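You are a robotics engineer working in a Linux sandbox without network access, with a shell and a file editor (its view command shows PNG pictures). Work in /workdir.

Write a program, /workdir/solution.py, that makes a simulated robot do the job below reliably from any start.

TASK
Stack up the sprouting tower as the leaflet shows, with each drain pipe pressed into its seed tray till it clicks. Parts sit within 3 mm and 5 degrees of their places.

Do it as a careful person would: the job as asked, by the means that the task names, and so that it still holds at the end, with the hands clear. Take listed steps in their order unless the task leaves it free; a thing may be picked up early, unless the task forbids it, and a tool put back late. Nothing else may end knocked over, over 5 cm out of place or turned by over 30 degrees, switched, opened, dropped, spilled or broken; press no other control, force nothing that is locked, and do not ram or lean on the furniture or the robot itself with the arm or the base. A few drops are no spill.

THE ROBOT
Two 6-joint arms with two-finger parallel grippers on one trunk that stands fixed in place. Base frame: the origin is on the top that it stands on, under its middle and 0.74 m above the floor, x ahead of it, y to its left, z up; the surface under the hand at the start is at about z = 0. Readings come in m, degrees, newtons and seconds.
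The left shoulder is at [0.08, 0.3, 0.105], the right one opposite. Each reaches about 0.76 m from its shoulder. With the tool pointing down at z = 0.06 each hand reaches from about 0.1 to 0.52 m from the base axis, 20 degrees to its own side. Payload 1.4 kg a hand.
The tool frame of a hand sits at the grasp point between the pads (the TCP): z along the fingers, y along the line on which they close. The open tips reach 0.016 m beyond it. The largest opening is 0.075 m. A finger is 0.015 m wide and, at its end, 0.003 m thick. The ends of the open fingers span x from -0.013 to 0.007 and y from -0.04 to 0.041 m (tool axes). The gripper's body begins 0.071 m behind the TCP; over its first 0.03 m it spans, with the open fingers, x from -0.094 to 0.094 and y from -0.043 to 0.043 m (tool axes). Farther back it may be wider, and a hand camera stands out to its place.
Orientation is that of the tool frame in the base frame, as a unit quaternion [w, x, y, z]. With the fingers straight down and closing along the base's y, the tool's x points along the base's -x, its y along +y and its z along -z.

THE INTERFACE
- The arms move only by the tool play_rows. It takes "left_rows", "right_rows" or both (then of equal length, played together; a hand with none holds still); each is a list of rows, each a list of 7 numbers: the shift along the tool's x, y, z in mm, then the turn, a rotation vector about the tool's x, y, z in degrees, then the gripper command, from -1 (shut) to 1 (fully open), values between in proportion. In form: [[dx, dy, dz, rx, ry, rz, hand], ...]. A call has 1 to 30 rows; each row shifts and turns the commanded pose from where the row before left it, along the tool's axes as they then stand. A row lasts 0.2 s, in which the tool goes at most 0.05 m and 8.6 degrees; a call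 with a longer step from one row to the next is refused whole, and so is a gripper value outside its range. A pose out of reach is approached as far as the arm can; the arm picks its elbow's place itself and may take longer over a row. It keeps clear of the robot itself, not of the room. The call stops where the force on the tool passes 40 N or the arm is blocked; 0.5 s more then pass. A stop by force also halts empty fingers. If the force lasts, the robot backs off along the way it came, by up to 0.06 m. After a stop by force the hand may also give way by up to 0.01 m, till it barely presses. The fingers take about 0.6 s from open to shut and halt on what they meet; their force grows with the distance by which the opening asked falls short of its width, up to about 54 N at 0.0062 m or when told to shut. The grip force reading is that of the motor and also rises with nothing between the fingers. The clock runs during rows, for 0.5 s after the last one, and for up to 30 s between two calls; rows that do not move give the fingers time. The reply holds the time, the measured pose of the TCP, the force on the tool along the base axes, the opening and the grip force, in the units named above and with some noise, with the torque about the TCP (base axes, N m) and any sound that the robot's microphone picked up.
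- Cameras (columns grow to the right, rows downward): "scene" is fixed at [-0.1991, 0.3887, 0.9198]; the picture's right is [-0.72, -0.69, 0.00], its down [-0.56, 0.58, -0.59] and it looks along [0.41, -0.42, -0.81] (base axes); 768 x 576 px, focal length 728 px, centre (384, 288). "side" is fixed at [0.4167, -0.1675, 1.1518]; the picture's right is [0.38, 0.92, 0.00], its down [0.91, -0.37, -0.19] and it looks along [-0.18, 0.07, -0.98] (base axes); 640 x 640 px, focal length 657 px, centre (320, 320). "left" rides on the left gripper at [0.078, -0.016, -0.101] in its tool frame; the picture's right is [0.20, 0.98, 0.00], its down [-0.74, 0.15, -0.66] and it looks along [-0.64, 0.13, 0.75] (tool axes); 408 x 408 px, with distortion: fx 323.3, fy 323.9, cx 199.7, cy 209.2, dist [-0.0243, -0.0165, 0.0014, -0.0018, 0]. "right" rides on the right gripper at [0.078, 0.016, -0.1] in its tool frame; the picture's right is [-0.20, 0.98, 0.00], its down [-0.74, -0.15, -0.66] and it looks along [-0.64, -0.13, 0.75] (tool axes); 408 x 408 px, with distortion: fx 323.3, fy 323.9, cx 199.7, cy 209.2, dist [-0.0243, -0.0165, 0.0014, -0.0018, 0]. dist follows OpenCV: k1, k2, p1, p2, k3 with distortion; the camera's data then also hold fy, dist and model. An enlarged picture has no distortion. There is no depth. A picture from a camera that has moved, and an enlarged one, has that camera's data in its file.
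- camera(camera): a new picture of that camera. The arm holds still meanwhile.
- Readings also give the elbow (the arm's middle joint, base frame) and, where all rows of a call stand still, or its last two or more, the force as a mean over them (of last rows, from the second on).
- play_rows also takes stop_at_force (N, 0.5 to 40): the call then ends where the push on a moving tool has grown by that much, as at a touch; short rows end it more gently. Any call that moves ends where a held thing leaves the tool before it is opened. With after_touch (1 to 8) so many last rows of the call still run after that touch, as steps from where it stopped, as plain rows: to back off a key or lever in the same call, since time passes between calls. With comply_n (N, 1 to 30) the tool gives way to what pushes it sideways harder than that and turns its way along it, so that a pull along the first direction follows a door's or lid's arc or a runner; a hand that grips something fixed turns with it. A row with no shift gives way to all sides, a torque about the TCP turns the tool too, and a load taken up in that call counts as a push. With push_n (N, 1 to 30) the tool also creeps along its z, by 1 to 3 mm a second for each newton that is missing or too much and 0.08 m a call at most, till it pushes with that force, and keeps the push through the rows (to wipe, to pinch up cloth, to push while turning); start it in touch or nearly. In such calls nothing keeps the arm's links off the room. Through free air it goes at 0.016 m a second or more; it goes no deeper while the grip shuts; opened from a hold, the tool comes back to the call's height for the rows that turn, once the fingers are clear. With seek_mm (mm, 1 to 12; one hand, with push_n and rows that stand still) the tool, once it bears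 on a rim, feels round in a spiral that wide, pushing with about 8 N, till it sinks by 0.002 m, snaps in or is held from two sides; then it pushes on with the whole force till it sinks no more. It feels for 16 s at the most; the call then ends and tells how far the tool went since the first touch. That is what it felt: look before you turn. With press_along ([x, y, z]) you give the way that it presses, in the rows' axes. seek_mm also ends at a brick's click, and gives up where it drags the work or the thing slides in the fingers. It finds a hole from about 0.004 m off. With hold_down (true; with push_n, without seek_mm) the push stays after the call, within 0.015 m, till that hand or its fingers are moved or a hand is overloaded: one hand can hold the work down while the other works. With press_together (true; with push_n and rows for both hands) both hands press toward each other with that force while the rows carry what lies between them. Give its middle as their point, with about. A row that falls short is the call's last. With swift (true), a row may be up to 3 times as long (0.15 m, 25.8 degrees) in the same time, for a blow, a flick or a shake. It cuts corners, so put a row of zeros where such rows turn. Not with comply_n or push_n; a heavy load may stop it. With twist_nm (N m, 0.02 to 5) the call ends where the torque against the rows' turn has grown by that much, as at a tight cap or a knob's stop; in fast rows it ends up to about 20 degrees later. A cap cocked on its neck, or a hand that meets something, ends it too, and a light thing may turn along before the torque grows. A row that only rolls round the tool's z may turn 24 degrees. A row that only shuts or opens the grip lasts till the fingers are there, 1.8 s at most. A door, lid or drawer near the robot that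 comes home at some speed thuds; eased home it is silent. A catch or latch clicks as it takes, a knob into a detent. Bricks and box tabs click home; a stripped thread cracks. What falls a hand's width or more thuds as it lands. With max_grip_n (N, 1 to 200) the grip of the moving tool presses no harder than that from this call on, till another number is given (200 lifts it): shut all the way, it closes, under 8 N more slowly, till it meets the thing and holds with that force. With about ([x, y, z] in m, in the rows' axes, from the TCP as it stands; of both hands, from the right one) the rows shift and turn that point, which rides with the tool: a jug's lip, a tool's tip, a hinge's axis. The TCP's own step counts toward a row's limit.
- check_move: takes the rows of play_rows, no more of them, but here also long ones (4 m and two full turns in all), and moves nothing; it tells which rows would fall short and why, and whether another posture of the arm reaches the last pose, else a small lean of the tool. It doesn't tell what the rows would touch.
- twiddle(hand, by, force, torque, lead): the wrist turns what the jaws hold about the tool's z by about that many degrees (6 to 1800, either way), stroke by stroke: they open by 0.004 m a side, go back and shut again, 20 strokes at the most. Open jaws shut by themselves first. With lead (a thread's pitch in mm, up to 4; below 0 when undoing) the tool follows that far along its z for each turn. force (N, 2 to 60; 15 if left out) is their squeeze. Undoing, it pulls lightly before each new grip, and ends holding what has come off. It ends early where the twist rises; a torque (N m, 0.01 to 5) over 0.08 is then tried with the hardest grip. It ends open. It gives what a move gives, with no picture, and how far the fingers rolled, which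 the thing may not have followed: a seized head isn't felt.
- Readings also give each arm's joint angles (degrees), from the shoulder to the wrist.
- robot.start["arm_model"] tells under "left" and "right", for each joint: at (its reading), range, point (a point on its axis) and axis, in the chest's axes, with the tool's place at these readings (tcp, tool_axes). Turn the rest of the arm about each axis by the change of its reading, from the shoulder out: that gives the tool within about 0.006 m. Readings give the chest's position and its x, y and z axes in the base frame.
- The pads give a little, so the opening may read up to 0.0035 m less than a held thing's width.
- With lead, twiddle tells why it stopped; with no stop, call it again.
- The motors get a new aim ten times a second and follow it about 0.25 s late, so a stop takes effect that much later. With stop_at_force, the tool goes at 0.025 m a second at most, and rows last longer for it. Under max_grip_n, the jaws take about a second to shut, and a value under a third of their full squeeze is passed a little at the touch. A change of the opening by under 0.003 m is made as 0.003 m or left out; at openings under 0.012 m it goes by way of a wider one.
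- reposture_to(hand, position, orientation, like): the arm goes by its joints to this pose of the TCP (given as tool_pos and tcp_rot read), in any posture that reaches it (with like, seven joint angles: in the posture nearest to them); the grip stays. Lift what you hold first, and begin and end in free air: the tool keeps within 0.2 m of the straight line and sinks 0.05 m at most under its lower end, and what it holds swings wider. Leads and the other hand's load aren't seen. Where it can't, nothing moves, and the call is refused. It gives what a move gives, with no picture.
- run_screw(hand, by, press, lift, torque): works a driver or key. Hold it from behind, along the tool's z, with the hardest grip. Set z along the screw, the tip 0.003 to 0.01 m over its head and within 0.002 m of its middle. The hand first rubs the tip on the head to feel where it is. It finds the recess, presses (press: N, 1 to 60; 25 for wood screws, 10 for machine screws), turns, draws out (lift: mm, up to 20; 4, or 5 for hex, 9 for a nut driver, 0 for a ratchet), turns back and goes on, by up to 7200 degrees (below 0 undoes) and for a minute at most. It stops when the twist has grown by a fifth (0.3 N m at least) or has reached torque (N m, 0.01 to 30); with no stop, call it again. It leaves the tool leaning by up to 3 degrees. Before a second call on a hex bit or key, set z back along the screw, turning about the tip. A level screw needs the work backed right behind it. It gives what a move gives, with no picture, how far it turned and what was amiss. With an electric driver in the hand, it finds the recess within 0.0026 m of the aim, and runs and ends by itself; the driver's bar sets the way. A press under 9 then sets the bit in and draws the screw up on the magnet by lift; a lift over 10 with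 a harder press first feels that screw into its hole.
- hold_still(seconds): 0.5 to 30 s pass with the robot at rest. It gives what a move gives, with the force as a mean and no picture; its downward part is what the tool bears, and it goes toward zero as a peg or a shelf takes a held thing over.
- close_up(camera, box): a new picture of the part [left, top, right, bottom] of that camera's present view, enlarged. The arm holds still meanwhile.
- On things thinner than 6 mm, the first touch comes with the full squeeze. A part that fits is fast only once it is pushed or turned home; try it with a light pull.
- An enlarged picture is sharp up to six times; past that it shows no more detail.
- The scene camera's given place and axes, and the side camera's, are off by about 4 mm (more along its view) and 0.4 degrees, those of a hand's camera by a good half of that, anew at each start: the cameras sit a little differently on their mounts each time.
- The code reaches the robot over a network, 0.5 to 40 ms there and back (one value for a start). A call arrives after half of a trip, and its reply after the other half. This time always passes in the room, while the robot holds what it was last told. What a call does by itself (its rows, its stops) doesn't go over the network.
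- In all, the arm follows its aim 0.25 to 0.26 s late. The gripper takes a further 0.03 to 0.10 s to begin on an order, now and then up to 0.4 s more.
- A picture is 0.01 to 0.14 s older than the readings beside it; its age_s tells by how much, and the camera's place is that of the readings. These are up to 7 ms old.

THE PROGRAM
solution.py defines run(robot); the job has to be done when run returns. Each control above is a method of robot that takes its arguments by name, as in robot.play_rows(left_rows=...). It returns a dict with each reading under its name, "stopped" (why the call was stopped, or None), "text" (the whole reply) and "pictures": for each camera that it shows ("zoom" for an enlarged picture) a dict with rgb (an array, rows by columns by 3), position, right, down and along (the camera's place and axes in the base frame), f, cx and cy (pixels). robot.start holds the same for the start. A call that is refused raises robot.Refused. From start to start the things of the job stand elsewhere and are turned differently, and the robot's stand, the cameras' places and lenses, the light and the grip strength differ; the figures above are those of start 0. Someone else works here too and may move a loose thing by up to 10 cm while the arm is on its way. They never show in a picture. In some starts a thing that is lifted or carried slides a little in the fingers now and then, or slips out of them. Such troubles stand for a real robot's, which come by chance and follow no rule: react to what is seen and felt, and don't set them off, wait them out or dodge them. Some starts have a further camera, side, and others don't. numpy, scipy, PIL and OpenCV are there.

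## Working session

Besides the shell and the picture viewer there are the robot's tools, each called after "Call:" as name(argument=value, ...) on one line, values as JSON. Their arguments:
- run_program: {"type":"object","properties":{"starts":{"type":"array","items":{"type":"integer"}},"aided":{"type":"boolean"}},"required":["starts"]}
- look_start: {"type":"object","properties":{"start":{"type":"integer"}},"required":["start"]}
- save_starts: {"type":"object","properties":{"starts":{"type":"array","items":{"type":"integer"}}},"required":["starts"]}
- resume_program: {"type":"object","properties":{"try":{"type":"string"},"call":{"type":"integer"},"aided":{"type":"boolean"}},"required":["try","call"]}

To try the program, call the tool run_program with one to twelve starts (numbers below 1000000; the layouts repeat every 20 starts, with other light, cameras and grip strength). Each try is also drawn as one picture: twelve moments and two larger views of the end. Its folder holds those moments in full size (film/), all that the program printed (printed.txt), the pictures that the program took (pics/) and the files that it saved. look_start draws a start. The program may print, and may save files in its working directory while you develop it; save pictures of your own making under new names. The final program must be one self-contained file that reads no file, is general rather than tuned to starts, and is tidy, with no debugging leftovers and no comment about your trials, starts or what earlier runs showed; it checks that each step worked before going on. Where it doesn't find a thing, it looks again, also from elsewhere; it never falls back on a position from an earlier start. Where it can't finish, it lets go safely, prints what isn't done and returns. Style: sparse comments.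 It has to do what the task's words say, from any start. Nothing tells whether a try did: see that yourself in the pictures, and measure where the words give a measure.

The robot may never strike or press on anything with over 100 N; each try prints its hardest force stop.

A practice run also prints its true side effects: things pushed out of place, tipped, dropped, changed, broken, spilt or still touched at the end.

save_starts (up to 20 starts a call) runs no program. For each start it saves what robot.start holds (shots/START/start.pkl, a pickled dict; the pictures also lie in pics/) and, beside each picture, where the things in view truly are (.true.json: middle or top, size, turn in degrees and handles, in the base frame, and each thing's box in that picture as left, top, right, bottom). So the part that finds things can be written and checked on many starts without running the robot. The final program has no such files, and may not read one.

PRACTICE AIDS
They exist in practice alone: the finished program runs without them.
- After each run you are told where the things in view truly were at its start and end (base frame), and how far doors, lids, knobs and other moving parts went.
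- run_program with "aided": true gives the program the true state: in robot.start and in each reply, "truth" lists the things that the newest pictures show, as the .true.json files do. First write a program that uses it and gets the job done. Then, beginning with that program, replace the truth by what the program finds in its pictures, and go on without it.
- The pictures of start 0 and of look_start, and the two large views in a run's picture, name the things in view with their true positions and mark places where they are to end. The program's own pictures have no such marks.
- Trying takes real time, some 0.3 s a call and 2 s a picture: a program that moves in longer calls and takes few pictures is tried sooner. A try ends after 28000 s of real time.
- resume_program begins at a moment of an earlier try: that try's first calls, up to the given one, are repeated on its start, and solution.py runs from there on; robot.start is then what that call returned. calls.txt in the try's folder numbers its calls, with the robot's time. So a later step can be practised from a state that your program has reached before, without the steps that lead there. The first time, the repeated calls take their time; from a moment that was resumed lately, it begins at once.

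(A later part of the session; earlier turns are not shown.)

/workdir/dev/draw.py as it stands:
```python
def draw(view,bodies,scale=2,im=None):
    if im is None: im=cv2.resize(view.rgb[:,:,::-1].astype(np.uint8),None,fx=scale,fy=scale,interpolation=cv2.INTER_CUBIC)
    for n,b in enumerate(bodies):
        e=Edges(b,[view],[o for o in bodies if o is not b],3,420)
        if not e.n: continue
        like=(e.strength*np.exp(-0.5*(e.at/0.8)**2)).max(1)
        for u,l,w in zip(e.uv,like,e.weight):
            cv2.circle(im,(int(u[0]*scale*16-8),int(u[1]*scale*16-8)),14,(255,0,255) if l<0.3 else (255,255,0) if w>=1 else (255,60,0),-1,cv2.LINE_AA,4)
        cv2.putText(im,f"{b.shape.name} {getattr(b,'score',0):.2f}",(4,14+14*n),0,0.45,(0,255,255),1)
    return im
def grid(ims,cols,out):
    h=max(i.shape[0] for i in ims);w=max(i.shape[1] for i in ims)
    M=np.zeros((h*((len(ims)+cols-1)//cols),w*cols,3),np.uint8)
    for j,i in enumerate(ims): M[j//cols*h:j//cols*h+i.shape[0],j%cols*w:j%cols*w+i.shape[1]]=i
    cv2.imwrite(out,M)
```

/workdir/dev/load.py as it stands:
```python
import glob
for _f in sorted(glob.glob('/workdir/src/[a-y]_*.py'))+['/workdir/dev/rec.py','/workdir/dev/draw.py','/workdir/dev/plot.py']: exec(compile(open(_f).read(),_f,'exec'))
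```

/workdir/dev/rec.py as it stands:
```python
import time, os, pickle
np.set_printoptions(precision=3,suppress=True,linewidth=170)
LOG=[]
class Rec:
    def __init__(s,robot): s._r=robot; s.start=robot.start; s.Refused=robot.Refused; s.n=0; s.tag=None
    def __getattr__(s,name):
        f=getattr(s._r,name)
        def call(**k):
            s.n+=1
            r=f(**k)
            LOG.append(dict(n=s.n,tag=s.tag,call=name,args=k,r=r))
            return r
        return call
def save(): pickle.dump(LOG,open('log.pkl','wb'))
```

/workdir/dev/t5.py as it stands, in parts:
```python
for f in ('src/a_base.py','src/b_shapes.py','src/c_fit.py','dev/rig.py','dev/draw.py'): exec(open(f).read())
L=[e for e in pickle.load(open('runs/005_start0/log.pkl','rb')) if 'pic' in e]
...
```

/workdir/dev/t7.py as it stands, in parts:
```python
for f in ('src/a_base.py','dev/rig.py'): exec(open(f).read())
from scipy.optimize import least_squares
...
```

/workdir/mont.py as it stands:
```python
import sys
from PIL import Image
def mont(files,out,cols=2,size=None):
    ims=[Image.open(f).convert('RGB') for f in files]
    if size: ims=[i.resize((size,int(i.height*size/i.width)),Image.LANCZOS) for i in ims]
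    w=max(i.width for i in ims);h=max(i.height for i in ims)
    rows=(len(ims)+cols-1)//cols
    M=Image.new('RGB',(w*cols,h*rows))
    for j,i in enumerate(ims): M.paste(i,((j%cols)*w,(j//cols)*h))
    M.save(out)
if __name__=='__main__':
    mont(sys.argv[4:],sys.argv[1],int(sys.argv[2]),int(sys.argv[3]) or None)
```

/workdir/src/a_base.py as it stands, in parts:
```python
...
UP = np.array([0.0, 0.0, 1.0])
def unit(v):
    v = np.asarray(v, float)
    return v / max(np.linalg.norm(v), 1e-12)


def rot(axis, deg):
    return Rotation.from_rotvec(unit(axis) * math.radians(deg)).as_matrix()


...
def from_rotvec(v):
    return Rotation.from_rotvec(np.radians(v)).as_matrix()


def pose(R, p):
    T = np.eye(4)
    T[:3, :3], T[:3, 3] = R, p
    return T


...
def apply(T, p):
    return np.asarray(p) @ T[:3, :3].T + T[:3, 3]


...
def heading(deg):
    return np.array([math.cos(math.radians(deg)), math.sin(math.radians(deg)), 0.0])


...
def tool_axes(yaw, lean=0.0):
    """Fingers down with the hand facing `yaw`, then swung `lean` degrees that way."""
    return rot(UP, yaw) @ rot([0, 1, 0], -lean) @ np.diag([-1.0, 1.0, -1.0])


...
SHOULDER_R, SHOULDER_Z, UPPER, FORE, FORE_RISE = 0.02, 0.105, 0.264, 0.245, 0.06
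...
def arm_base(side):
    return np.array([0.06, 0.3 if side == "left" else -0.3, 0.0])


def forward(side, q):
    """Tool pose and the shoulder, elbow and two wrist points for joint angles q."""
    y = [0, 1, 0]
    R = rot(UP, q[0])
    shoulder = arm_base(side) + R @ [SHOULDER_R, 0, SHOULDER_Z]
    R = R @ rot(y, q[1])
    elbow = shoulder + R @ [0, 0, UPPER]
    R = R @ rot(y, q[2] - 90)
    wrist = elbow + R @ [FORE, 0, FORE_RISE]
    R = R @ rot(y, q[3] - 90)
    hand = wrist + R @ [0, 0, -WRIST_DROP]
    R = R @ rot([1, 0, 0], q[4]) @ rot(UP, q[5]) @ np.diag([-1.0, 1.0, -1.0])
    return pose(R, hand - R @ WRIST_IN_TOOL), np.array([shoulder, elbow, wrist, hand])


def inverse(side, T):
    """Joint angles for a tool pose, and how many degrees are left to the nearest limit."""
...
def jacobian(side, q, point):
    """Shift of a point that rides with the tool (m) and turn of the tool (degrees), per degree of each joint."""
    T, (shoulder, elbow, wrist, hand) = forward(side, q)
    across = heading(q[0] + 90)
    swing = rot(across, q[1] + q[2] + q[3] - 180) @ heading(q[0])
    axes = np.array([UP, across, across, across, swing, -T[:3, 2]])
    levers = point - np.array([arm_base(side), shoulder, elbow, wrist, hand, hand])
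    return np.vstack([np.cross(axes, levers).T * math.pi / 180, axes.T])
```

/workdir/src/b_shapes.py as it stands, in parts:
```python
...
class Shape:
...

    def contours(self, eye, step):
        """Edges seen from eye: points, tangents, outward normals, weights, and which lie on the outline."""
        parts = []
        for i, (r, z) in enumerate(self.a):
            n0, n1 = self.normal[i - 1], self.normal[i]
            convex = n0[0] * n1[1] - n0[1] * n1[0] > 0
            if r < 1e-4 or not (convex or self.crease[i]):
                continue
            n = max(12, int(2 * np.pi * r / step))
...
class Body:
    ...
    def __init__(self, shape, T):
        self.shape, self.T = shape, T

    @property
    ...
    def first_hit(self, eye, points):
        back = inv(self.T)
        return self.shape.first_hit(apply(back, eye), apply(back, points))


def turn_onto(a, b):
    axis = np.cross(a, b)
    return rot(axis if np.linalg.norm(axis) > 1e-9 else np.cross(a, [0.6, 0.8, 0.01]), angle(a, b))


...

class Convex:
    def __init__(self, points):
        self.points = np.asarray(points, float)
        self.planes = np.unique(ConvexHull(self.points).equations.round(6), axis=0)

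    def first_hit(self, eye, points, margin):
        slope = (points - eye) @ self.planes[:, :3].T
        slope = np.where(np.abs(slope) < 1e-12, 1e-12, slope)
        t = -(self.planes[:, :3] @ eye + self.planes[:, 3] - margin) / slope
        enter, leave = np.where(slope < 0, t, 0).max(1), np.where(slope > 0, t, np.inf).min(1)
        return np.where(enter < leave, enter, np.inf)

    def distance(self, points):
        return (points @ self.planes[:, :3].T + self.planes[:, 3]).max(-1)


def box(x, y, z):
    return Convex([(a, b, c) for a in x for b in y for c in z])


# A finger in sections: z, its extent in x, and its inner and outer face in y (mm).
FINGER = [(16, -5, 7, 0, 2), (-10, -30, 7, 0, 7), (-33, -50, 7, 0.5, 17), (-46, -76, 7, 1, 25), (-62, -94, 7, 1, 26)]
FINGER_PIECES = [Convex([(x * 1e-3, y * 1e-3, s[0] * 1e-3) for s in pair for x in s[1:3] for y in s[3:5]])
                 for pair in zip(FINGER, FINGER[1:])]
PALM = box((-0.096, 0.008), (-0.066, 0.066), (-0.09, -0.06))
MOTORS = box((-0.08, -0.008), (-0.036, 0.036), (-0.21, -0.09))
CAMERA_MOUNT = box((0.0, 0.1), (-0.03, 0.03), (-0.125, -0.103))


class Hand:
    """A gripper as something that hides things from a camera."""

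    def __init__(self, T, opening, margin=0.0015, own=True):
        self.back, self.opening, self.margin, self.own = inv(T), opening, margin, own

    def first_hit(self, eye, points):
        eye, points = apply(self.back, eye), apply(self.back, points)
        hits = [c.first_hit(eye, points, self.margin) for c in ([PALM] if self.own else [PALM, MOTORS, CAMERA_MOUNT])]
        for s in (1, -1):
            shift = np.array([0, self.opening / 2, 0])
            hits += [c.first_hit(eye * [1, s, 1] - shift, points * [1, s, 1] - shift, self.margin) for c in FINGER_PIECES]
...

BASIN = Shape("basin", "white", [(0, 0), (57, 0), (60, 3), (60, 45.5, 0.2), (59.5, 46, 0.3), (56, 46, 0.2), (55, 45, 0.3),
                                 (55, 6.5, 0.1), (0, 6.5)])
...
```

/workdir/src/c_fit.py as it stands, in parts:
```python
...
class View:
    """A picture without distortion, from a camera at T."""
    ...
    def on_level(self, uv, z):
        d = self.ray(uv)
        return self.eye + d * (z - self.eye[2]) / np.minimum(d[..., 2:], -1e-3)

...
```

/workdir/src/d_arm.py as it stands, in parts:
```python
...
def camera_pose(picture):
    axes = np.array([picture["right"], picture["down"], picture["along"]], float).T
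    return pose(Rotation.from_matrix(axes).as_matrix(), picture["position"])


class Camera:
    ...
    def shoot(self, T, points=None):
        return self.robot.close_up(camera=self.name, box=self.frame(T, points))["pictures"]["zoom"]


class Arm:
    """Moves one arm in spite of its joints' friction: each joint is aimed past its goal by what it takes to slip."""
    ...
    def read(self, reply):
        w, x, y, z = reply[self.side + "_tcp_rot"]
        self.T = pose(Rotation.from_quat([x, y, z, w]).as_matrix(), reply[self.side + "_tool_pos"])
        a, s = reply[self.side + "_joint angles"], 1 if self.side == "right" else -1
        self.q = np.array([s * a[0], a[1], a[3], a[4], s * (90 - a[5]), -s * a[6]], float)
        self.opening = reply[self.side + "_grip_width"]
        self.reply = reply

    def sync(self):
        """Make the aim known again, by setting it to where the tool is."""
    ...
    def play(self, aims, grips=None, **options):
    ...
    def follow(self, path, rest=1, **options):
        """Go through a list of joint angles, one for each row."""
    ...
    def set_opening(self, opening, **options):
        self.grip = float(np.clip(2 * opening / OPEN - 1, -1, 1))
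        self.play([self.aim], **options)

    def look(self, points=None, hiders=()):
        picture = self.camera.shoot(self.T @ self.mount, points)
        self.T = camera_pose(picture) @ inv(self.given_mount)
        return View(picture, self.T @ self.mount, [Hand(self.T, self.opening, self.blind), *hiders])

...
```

View /tmp/m.png

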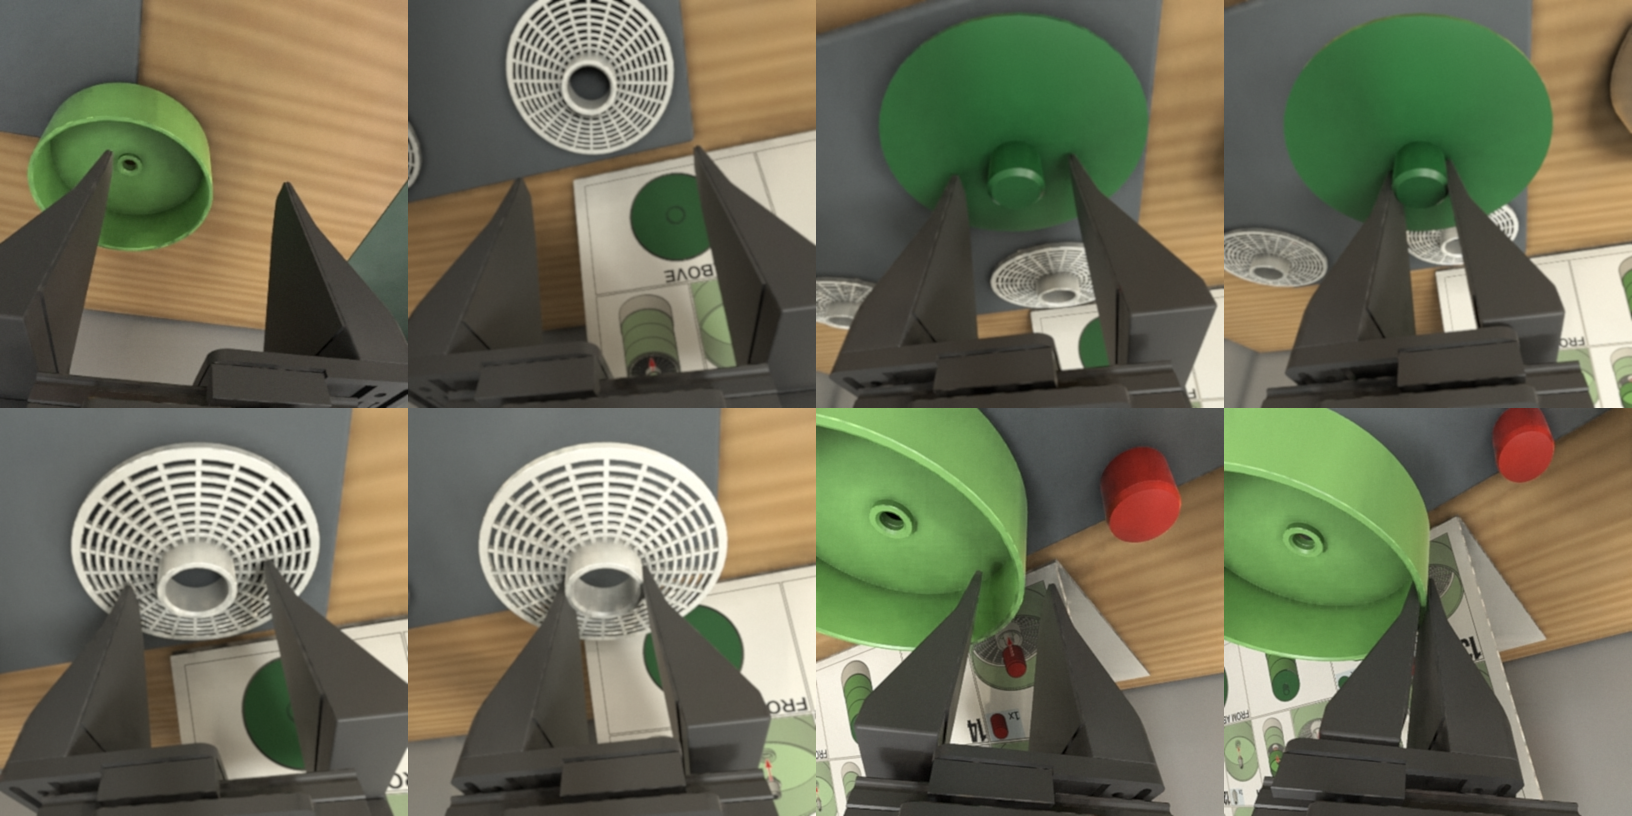

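```bash
cd /workdir && cat > dev/t10.py <<'E'
exec(open('dev/load.py').read())
import json,glob
for k in range(20):
    th={}
    for f in glob.glob(f'shots/{k}/pics/*.true.json'):
        for t in json.load(open(f))['things']: th[(t['name'],tuple(t['centre']))]=t
    b=[t for t in th.values() if 'tray board' in t['name']][0]
    m=[t for t in th.values() if 'mesh board' in t['name']][0]
    l=[t for t in th.values() if 'leaf' in t['name'] or 'manual' in t['name'] or 'sheet' in t['name']]
    print(k,b['centre'][:2],b['yaw'],np.array(m['centre'][:2])-b['centre'][:2],[(np.array(t['centre'])-b['centre'],t['size'],t['yaw']) for t in l],[np.round(np.array(t['centre'])-b['centre'],3).tolist() for t in th.values() if t['name']=='drain pipe' and t['tilt']<20])
    if k==7: print(set(t['name'] for t in th.values()))
E
python3 dev/t10.py; tail -c 2500 runs/006_start0/printed.txt
```

```text
0 [0.315, 0.115] -90.0 [ 0.   -0.49] [] []
1 [0.365, 0.115] -90.0 [-0.026 -0.487] [] [[-0.045, -0.116, 0.013]]
2 [0.315, 0.165] -90.0 [-0.009 -0.484] [] [[-0.045, -0.028, 0.013]]
3 [0.365, 0.115] -90.0 [ 0.   -0.49] [] [[-0.045, -0.028, 0.013]]
4 [0.365, 0.115] -90.0 [-0.038 -0.485] [] [[-0.045, -0.116, 0.013]]
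5 [0.365, 0.115] -90.0 [-0.027 -0.492] [] []
6 [0.365, 0.115] -90.0 [ 0.   -0.49] [] [[-0.045, -0.028, 0.013], [-0.045, -0.072, 0.013]]
7 [0.365, 0.115] -90.0 [-0.01  -0.483] [] [[-0.045, -0.028, 0.013], [-0.045, -0.116, 0.013]]
{'sprouter basin', 'sprouting tower tray board', 'siphon bell', 'seed tray', 'seed mesh', 'sprouter lid', 'sprouting tower mesh board', 'drain pipe'}
819  0.779 -0.236] [-0.001 -0.008  1.   ]
go [-0.893  1.281 -0.237] [0.218 0.212 0.134]
mesh 0.6832135403981267 [ 2.48  -1.506 -0.641] [-0.006 -0.001  1.   ]
  settle True 4 [ 0.3   -0.316 -0.641] [ 0.591 -0.711 -0.178]
go [ 0.1   -0.416 -0.741] [ 0.01   0.327 -0.114]
  settle True 0 [ 0.1   -0.416 -0.741] [ 0.01   0.327 -0.114]
opening 0.0329 53.5
go [0.9 0.8 3.2] [ 0.25  -0.923 -0.208]
go [ 1.3  0.7 -4.5] [0.068 0.857 0.147]
go [-3.  -3.1  3.3] [-0.208 -0.838 -0.581]
go [-2.3  0.4  5.9] [ 0.26  -1.307  0.252]
go [ 0.4 -1.6  4. ] [-0.353 -0.592 -0.372]
go [ 1.3  0.7 -0.1] [ 0.353 -0.456 -0.084]
go [ 0.4 -0.3 -1. ] [-0.104  0.228 -0.124]
go [1.1 0.3 2.4] [ 0.104 -0.457  0.124]
go [-0.2 -1.4 -3.6] [-0.161  0.521 -0.06 ]
go [-0.9 -1.3  1.1] [ 0.296 -0.171  0.055]
go [ 0.652 -0.648  0.7  ] [-0.181  0.125 -0.073]
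tray 0.5671371318881483 [ 1.646 -2.878 -0.84 ] [0.021 0.01  1.   ]
go [ 2.212 -1.793  1.954] [-0.247  0.045  0.186]
tray 0.5983983721222241 [ 5.486 -5.512 -3.113] [-0.005  0.019  1.   ]
  settle True 7 [0.508 0.107 0.083] [0.82  0.464 0.033]
go [ 2.408 -0.893  0.183] [-0.046 -0.439 -0.052]
  settle True 3 [-0.292 -0.393 -0.317] [ 0.369  0.266 -0.035]
opening 0.0028 54.8
go [ 1.3 -2.3  3.1] [-0.743 -0.569  0.047]
go [ 3.2 -2.2  2.5] [-0.597 -0.907  0.083]
go [-2.9 -0.8 17.1] [-1.458 -2.991 -0.118]
Traceback (most recent call last):
  File "solution.py", line 666, in run
    try: main(robot)
         ~~~~^^^^^^^
  File "solution.py", line 704, in main
    go(L,pose(tool_axes(-30,40),[0.35,0.15,0.22])); show(L,h,-20,[0.44,0.15,0.33],(100,130)); go(L,pose(tool_axes(-30,40),[0.35,0.15,0.22])); put(L,G0,0.03)
                                                    ~~~~^^^^^^^^^^^^^^^^^^^^^^^^^^^^^^^^^^^^
  File "solution.py", line 690, in show
    T=pose(tool_axes(yaw,lean),P); go(arm,T); arm.play([arm.aim]*3)
                                   ~~^^^^^^^
  File "solution.py", line 674, in go
    assert inverse(arm.side,T)[1]>0,(T,inverse(arm.side,T))
           ^^^^^^^^^^^^^^^^^^^^^^^^
AssertionError: (array([[ 0.604,  0.342,  0.72 ,  0.44 ],
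       [-0.22 ,  0.94 , -0.262,  0.15 ],
       [-0.766,  0.   ,  0.643,  0.33 ],
       [ 0.   ,  0.   ,  0.   ,  1.   ]]), (array([-22.489,  -4.232, 147.087, -92.882,   1.907,  -1.601]), -4.88180841824591))Traceback (most recent call last):
  File "/workdir/dev/t10.py", line 7, in <module>
    b=[t for t in th.values() if 'tray board' in t['name']][0]
      ~~~~~~~~~~~~~~~~~~~~~~~~~~~~~~~~~~~~~~~~~~~~~~~~~~~~~^^^
IndexError: list index out of range
```

```bash
cd /workdir && cat > dev/t10.py <<'E'
exec(open('dev/load.py').read())
import json,glob
def sv(k,c='scene'):
    p=pickle.load(open(f'shots/{k}/start.pkl','rb'))['pictures'][c]; return View(p,camera_pose(p))
v=sv(0); print(v.on_level([228,273],0),v.on_level([404,143],0),v.on_level([118,97],0.265),v.on_level([150,210],0))
for k in range(20): print(k,sv(k).eye,round(sv(k).f))
E
python3 dev/t10.py; grep -ril leaflet runs/*/ --include=*.txt --include=*.json | head; python3 mont.py /tmp/m.png 2 768 shots/15/pics/000_scene.png shots/7/pics/000_scene.png shots/7/pics/000_side.png shots/13/pics/000_scene.png
```

```text
[0.46 0.06 0.  ] [ 0.462 -0.35   0.   ] [0.615 0.068 0.265] [0.66  0.067 0.   ]
0 [-0.199  0.389  0.92 ] 728
1 [-0.064  0.324  0.953] 744
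2 [-0.118  0.53   0.804] 754
3 [-0.187  0.521  0.72 ] 791
4 [-0.214  0.74   0.975] 791
5 [-0.056  0.354  0.985] 791
6 [-0.176  0.513  0.708] 762
7 [-0.481  0.579  0.956] 791
8 [-0.089  0.326  0.96 ] 717
9 [-0.26   0.505  1.227] 791
10 [-0.252  0.538  0.662] 731
11 [0.021 0.46  0.928] 791
12 [-0.003  0.371  0.972] 708
13 [ 0.05  -0.089  1.13 ] 761
14 [-0.029  0.433  0.925] 791
15 [0.58  0.409 0.98 ] 791
16 [-0.334  0.619  1.108] 791
17 [-0.238  0.456  0.816] 791
18 [-0.17   0.565  0.831] 737
19 [-0.2    0.632  1.194] 791
```

View /tmp/m.png

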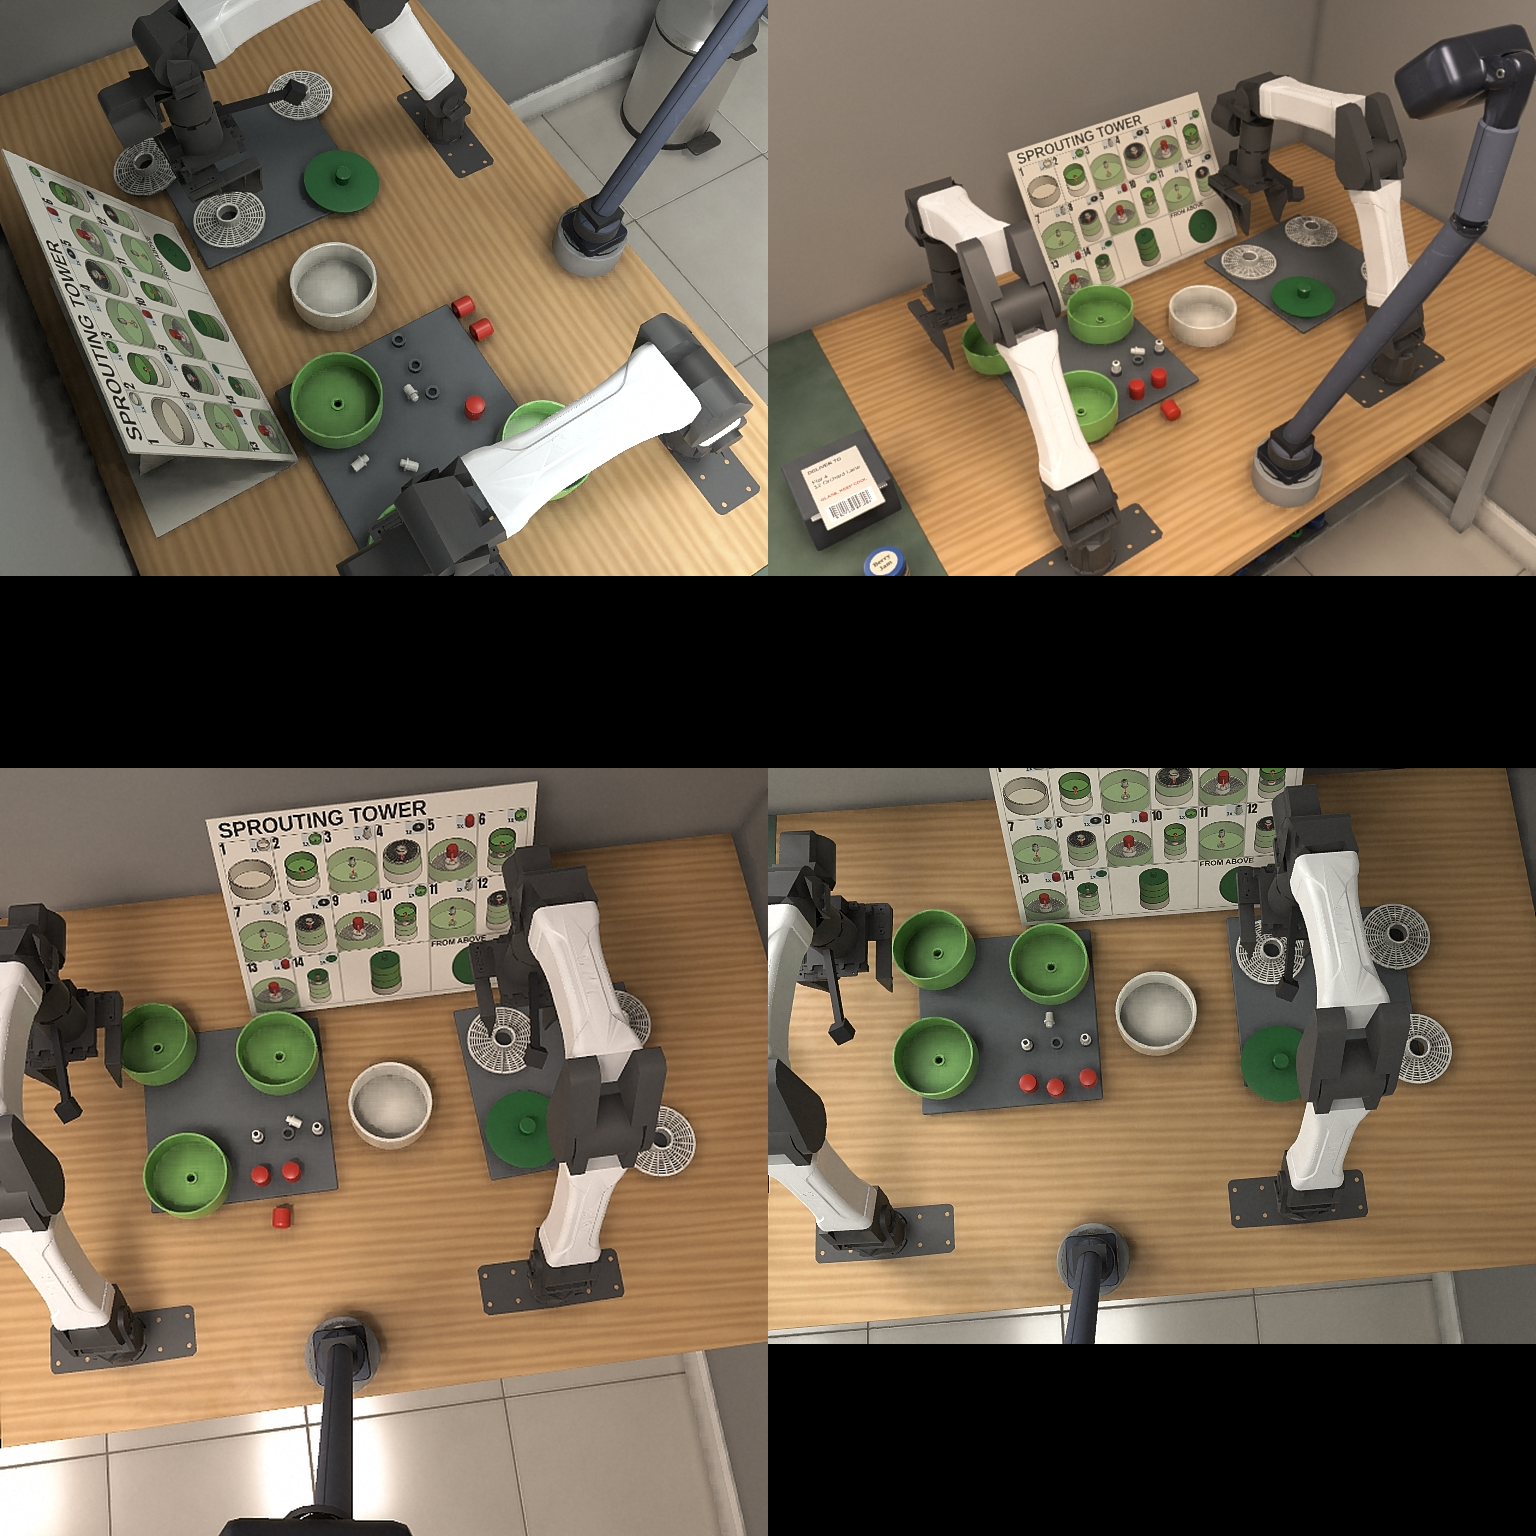

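```bash
cd /workdir && python3 - <<'E'
s=open('src/a_base.py').read()
s=s.replace('''    return Rotation.from_rotvec(unit(axis) * math.radians(deg)).as_matrix()
''','''    return cv2.Rodrigues(unit(axis) * math.radians(deg))[0]
''')
s=s.replace('''    return v / max(np.linalg.norm(v), 1e-12)''','''    return v / max(math.sqrt(v @ v), 1e-12)''')
s=s.replace('''    return Rotation.from_rotvec(np.radians(v)).as_matrix()''','''    return cv2.Rodrigues(np.radians(v))[0]''')
s=s.replace('''"""Tool pose and the shoulder, elbow and two wrist points for joint angles q."""''','''"""The tool's pose, and the points that the links run through, for joint angles q."""''')
s=s.replace('''    wrist = elbow + R @ [FORE, 0, FORE_RISE]
''','''    knee = elbow + R @ [0.05, 0, FORE_RISE]
    wrist = elbow + R @ [FORE, 0, FORE_RISE]
''')
s=s.replace("np.array([shoulder, elbow, wrist, hand])\n","np.array([shoulder, elbow, knee, wrist, hand])\n")
s=s.replace("T, (shoulder, elbow, wrist, hand) = forward","T, (shoulder, elbow, _, wrist, hand) = forward")
open('src/a_base.py','w').write(s)

s=open('src/b_shapes.py').read()
s=s.replace('''    def contours(self, eye, step):''','''    def distance(self, points):
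        rz = np.c_[np.hypot(points[:, 0], points[:, 1]), points[:, 2]]
        real = self.flat | self.side
        a, d = self.a[real], (self.b - self.a)[real]
        gap = rz[:, None] - a
        gap = gap - d * np.clip((gap * d).sum(2) / (d * d).sum(1), 0, 1)[..., None]
        low, high = np.minimum(a[:, 1], a[:, 1] + d[:, 1]), np.maximum(a[:, 1], a[:, 1] + d[:, 1])
        wall = a[:, 0] + (rz[:, 1:] - a[:, 1]) * d[:, 0] / np.where(high > low, d[:, 1], 1)
        within = ((rz[:, 1:] >= low) & (rz[:, 1:] < high) & (wall > rz[:, :1])).sum(1) % 2
        return np.sqrt((gap ** 2).sum(2).min(1)) * (1 - 2 * within)

    def rings(self, n=20):
        t = np.linspace(0, 2 * np.pi, n, endpoint=False)
        return np.vstack([np.c_[r * np.cos(t), r * np.sin(t), np.full(n, z)] for r, z in self.a if r > 0])

    def contours(self, eye, step):''')
s=s.replace('''        self.shape, self.T = shape, T
''','''        self.shape, self.T, self.extent = shape, T, shape.extent
''')
s=s.replace('''        return self.shape.first_hit(apply(back, eye), apply(back, points))
''','''        return self.shape.first_hit(apply(back, eye), apply(back, points))

    def distance(self, points):
        return self.shape.distance((points - self.origin) @ self.T[:3, :3])
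''')
i,j=s.index('class Convex:'),s.index('BASIN = Shape')
s=s[:i]+'''class Convex:
    def __init__(self, points, planes=None):
        self.points = np.asarray(points, float)
        self.planes = np.unique(ConvexHull(self.points).equations.round(6), axis=0) if planes is None else planes
        self.middle = self.points.mean(0)
        self.extent = np.linalg.norm(self.points - self.middle, axis=1).max()

    def moved(self, T, margin=0.0):
        normals = self.planes[:, :3] @ T[:3, :3].T
        return Convex(apply(T, self.points), np.c_[normals, self.planes[:, 3] - normals @ T[:3, 3] - margin])

    def first_hit(self, eye, points):
        slope = (points - eye) @ self.planes[:, :3].T
        slope = np.where(np.abs(slope) < 1e-12, 1e-12, slope)
        t = -(self.planes[:, :3] @ eye + self.planes[:, 3]) / slope
        enter, leave = np.where(slope < 0, t, 0).max(1), np.where(slope > 0, t, np.inf).min(1)
        return np.where(enter < leave, enter, np.inf)

    def distance(self, points):
        return (points @ self.planes[:, :3].T + self.planes[:, 3]).max(1)


def box(x, y, z):
    corners = [(a, b, c) for a in x for b in y for c in z]
    return Convex(corners, np.c_[np.vstack([-np.eye(3), np.eye(3)]), [x[0], y[0], z[0], -x[1], -y[1], -z[1]]])


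def bar(a, b, half):
    length = np.linalg.norm(np.subtract(b, a))
    return box((-half, half), (-half, half), (-half, length + half)).moved(pose(turn_onto(UP, np.subtract(b, a)), a))


# A finger in sections: z, its extent in x, and its inner and outer face in y (mm).
FINGER = np.array([(16, -5, 7, 0, 2.5), (-10, -30, 7, 0, 7), (-33, -50, 7, 0.5, 17), (-46, -76, 7, 1, 25), (-62, -94, 7, 1, 26)])
FINGER_PIECES = [Convex([(x * 1e-3, y * 1e-3, s[0] * 1e-3) for s in pair for x in s[1:3] for y in s[3:5]])
                 for pair in zip(FINGER, FINGER[1:])]
PALM = box((-0.096, 0.008), (-0.05, 0.05), (-0.09, -0.06))
MOTORS = box((-0.08, -0.008), (-0.036, 0.036), (-0.21, -0.09))
CAMERA_MOUNT = box((0.0, 0.1), (-0.03, 0.03), (-0.125, -0.095))


def hand_solids(T, opening, margin=0.0):
    sides = [T @ pose(np.diag([1.0, s, 1.0]), [0, s * opening / 2, 0]) for s in (1, -1)]
    return [piece.moved(S, margin) for S in sides for piece in FINGER_PIECES] + [PALM.moved(T, margin)]


def arm_solids(side, q, opening, margin=0.0):
    T, joints = forward(side, q)
    joints = [arm_base(side), *joints]
    links = [bar(a, b, 0.04 + margin) for a, b in zip(joints, joints[1:])]
    return links + [MOTORS.moved(T, margin), CAMERA_MOUNT.moved(T, margin)] + hand_solids(T, opening, margin)


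'''+s[j:]
open('src/b_shapes.py','w').write(s)
s=open('src/d_arm.py').read()
s=s.replace("[Hand(self.T, self.opening, self.blind), *hiders]","[*hand_solids(self.T, self.opening, self.blind), *hiders]")
open('src/d_arm.py','w').write(s)
E
cat > dev/p5.py <<'E'
def run(robot):
    robot=Rec(robot)
    try: main(robot)
    finally: save()
def main(robot):
    L,R=Arm(robot,'left'),Arm(robot,'right'); scene=Camera(robot,'scene')
    def jm(arm,q):
        n=max(2,int(np.abs(q-arm.q).max()/5)+1)
        arm.follow([arm.q+(q-arm.q)*(i+1)/n for i in range(n)],2)
    def at(arm,yaw,r,z,lean): 
        q,m=inverse(arm.side,pose(tool_axes(yaw,lean),arm_base(arm.side)+heading(yaw)*r+UP*z)); assert m>0,(q,m); return q
    for arm,s in ((L,1),(R,-1)):
        arm.sync()
        jm(arm,at(arm,0,0.27,0.17,10))
        jm(arm,at(arm,-s*65,0.2,0.15,0))
        for op in (0.075,0.02):
            arm.set_opening(op); arm.play([arm.aim]*2)
            for k in (1,-1):
                robot.tag=('tip',arm.side,k,arm.opening,arm.given_mount)
                arm.look(apply(arm.T,np.array([[0.007,k*arm.opening/2,0.012]]*2)))
        robot.tag=None
        arm.set_opening(0.075)
        for yaw in ((-35,0) if s==1 else (25,-15,-55)):
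            jm(arm,at(arm,yaw,0.19,0.19,0)); robot.tag=('hand',arm.side); arm.look()
        robot.tag=None
        jm(arm,at(arm,s*80,0.26,0.2,20))
    robot.tag=('scene',L.q,R.q)
    scene.shoot(scene.T)
    for y0,y1 in ((-0.62,-0.2),(-0.3,0.1),(0,0.42)):
        scene.shoot(scene.T,np.array([(x,y,z) for x in (0.12,0.55) for y in (y0,y1) for z in (0,0.05)]))
    if 'side' in robot.start['pictures']:
        robot.tag=('side',L.q,R.q); side=Camera(robot,'side'); side.shoot(side.T)
    else: print('no side')
E
cat src/[a-d]_*.py dev/rec.py dev/p5.py > solution.py; python3 - <<'E'
exec(open('/workdir/dev/load.py').read())
for a in ((0,.27,.17,10),(65,.2,.15,0),(0,.19,.19,0),(80,.26,.2,20)):
    yaw,r,z,lean=a
    print(inverse('right',pose(tool_axes(yaw,lean),arm_base('right')+heading(yaw)*r+UP*z)))
E
```

```text
(array([ 0.   ,  0.753, 92.659, 76.588,  0.   , -0.   ]), 11.411946093344568)
(array([ 65.   ,  -5.917, 104.513,  81.404,   0.   ,  -0.   ]), 6.596038237502455)
(array([ 0.   , -6.577, 95.865, 90.711,  0.   , -0.   ]), -2.7113815897143354)
(array([80.   , -9.071, 95.497, 73.575, -0.   , -0.   ]), 14.4253107391973)
```

```bash
cd /workdir && sed -i 's/at(arm,yaw,0.19,0.19,0)/at(arm,yaw,0.17,0.18,0)/' dev/p5.py && python3 - <<'E'
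exec(open('/workdir/dev/load.py').read())
for a in ((0,.17,.18,0),(0,.15,.18,0),(0,.12,.2,0)):
    yaw,r,z,lean=a
    print(inverse('right',pose(tool_axes(yaw,lean),arm_base('right')+heading(yaw)*r+UP*z)))
E
cat src/[a-d]_*.py dev/rec.py dev/p5.py > solution.py
```

```text
(array([  0.   , -11.325, 102.156,  89.169,   0.   ,  -0.   ]), -1.169056381329483)
(array([  0.   , -15.548, 105.323,  90.225,   0.   ,  -0.   ]), -2.224710692464612)
(array([  0.   , -20.486, 103.829,  96.657,   0.   ,  -0.   ]), -8.65660805172513)
```

```bash
cd /workdir && sed -i 's/at(arm,yaw,0.17,0.18,0)/at(arm,yaw,0.19,0.17,0)/' dev/p5.py && cat src/[a-d]_*.py dev/rec.py dev/p5.py > solution.py
```

```text
(no output)
```

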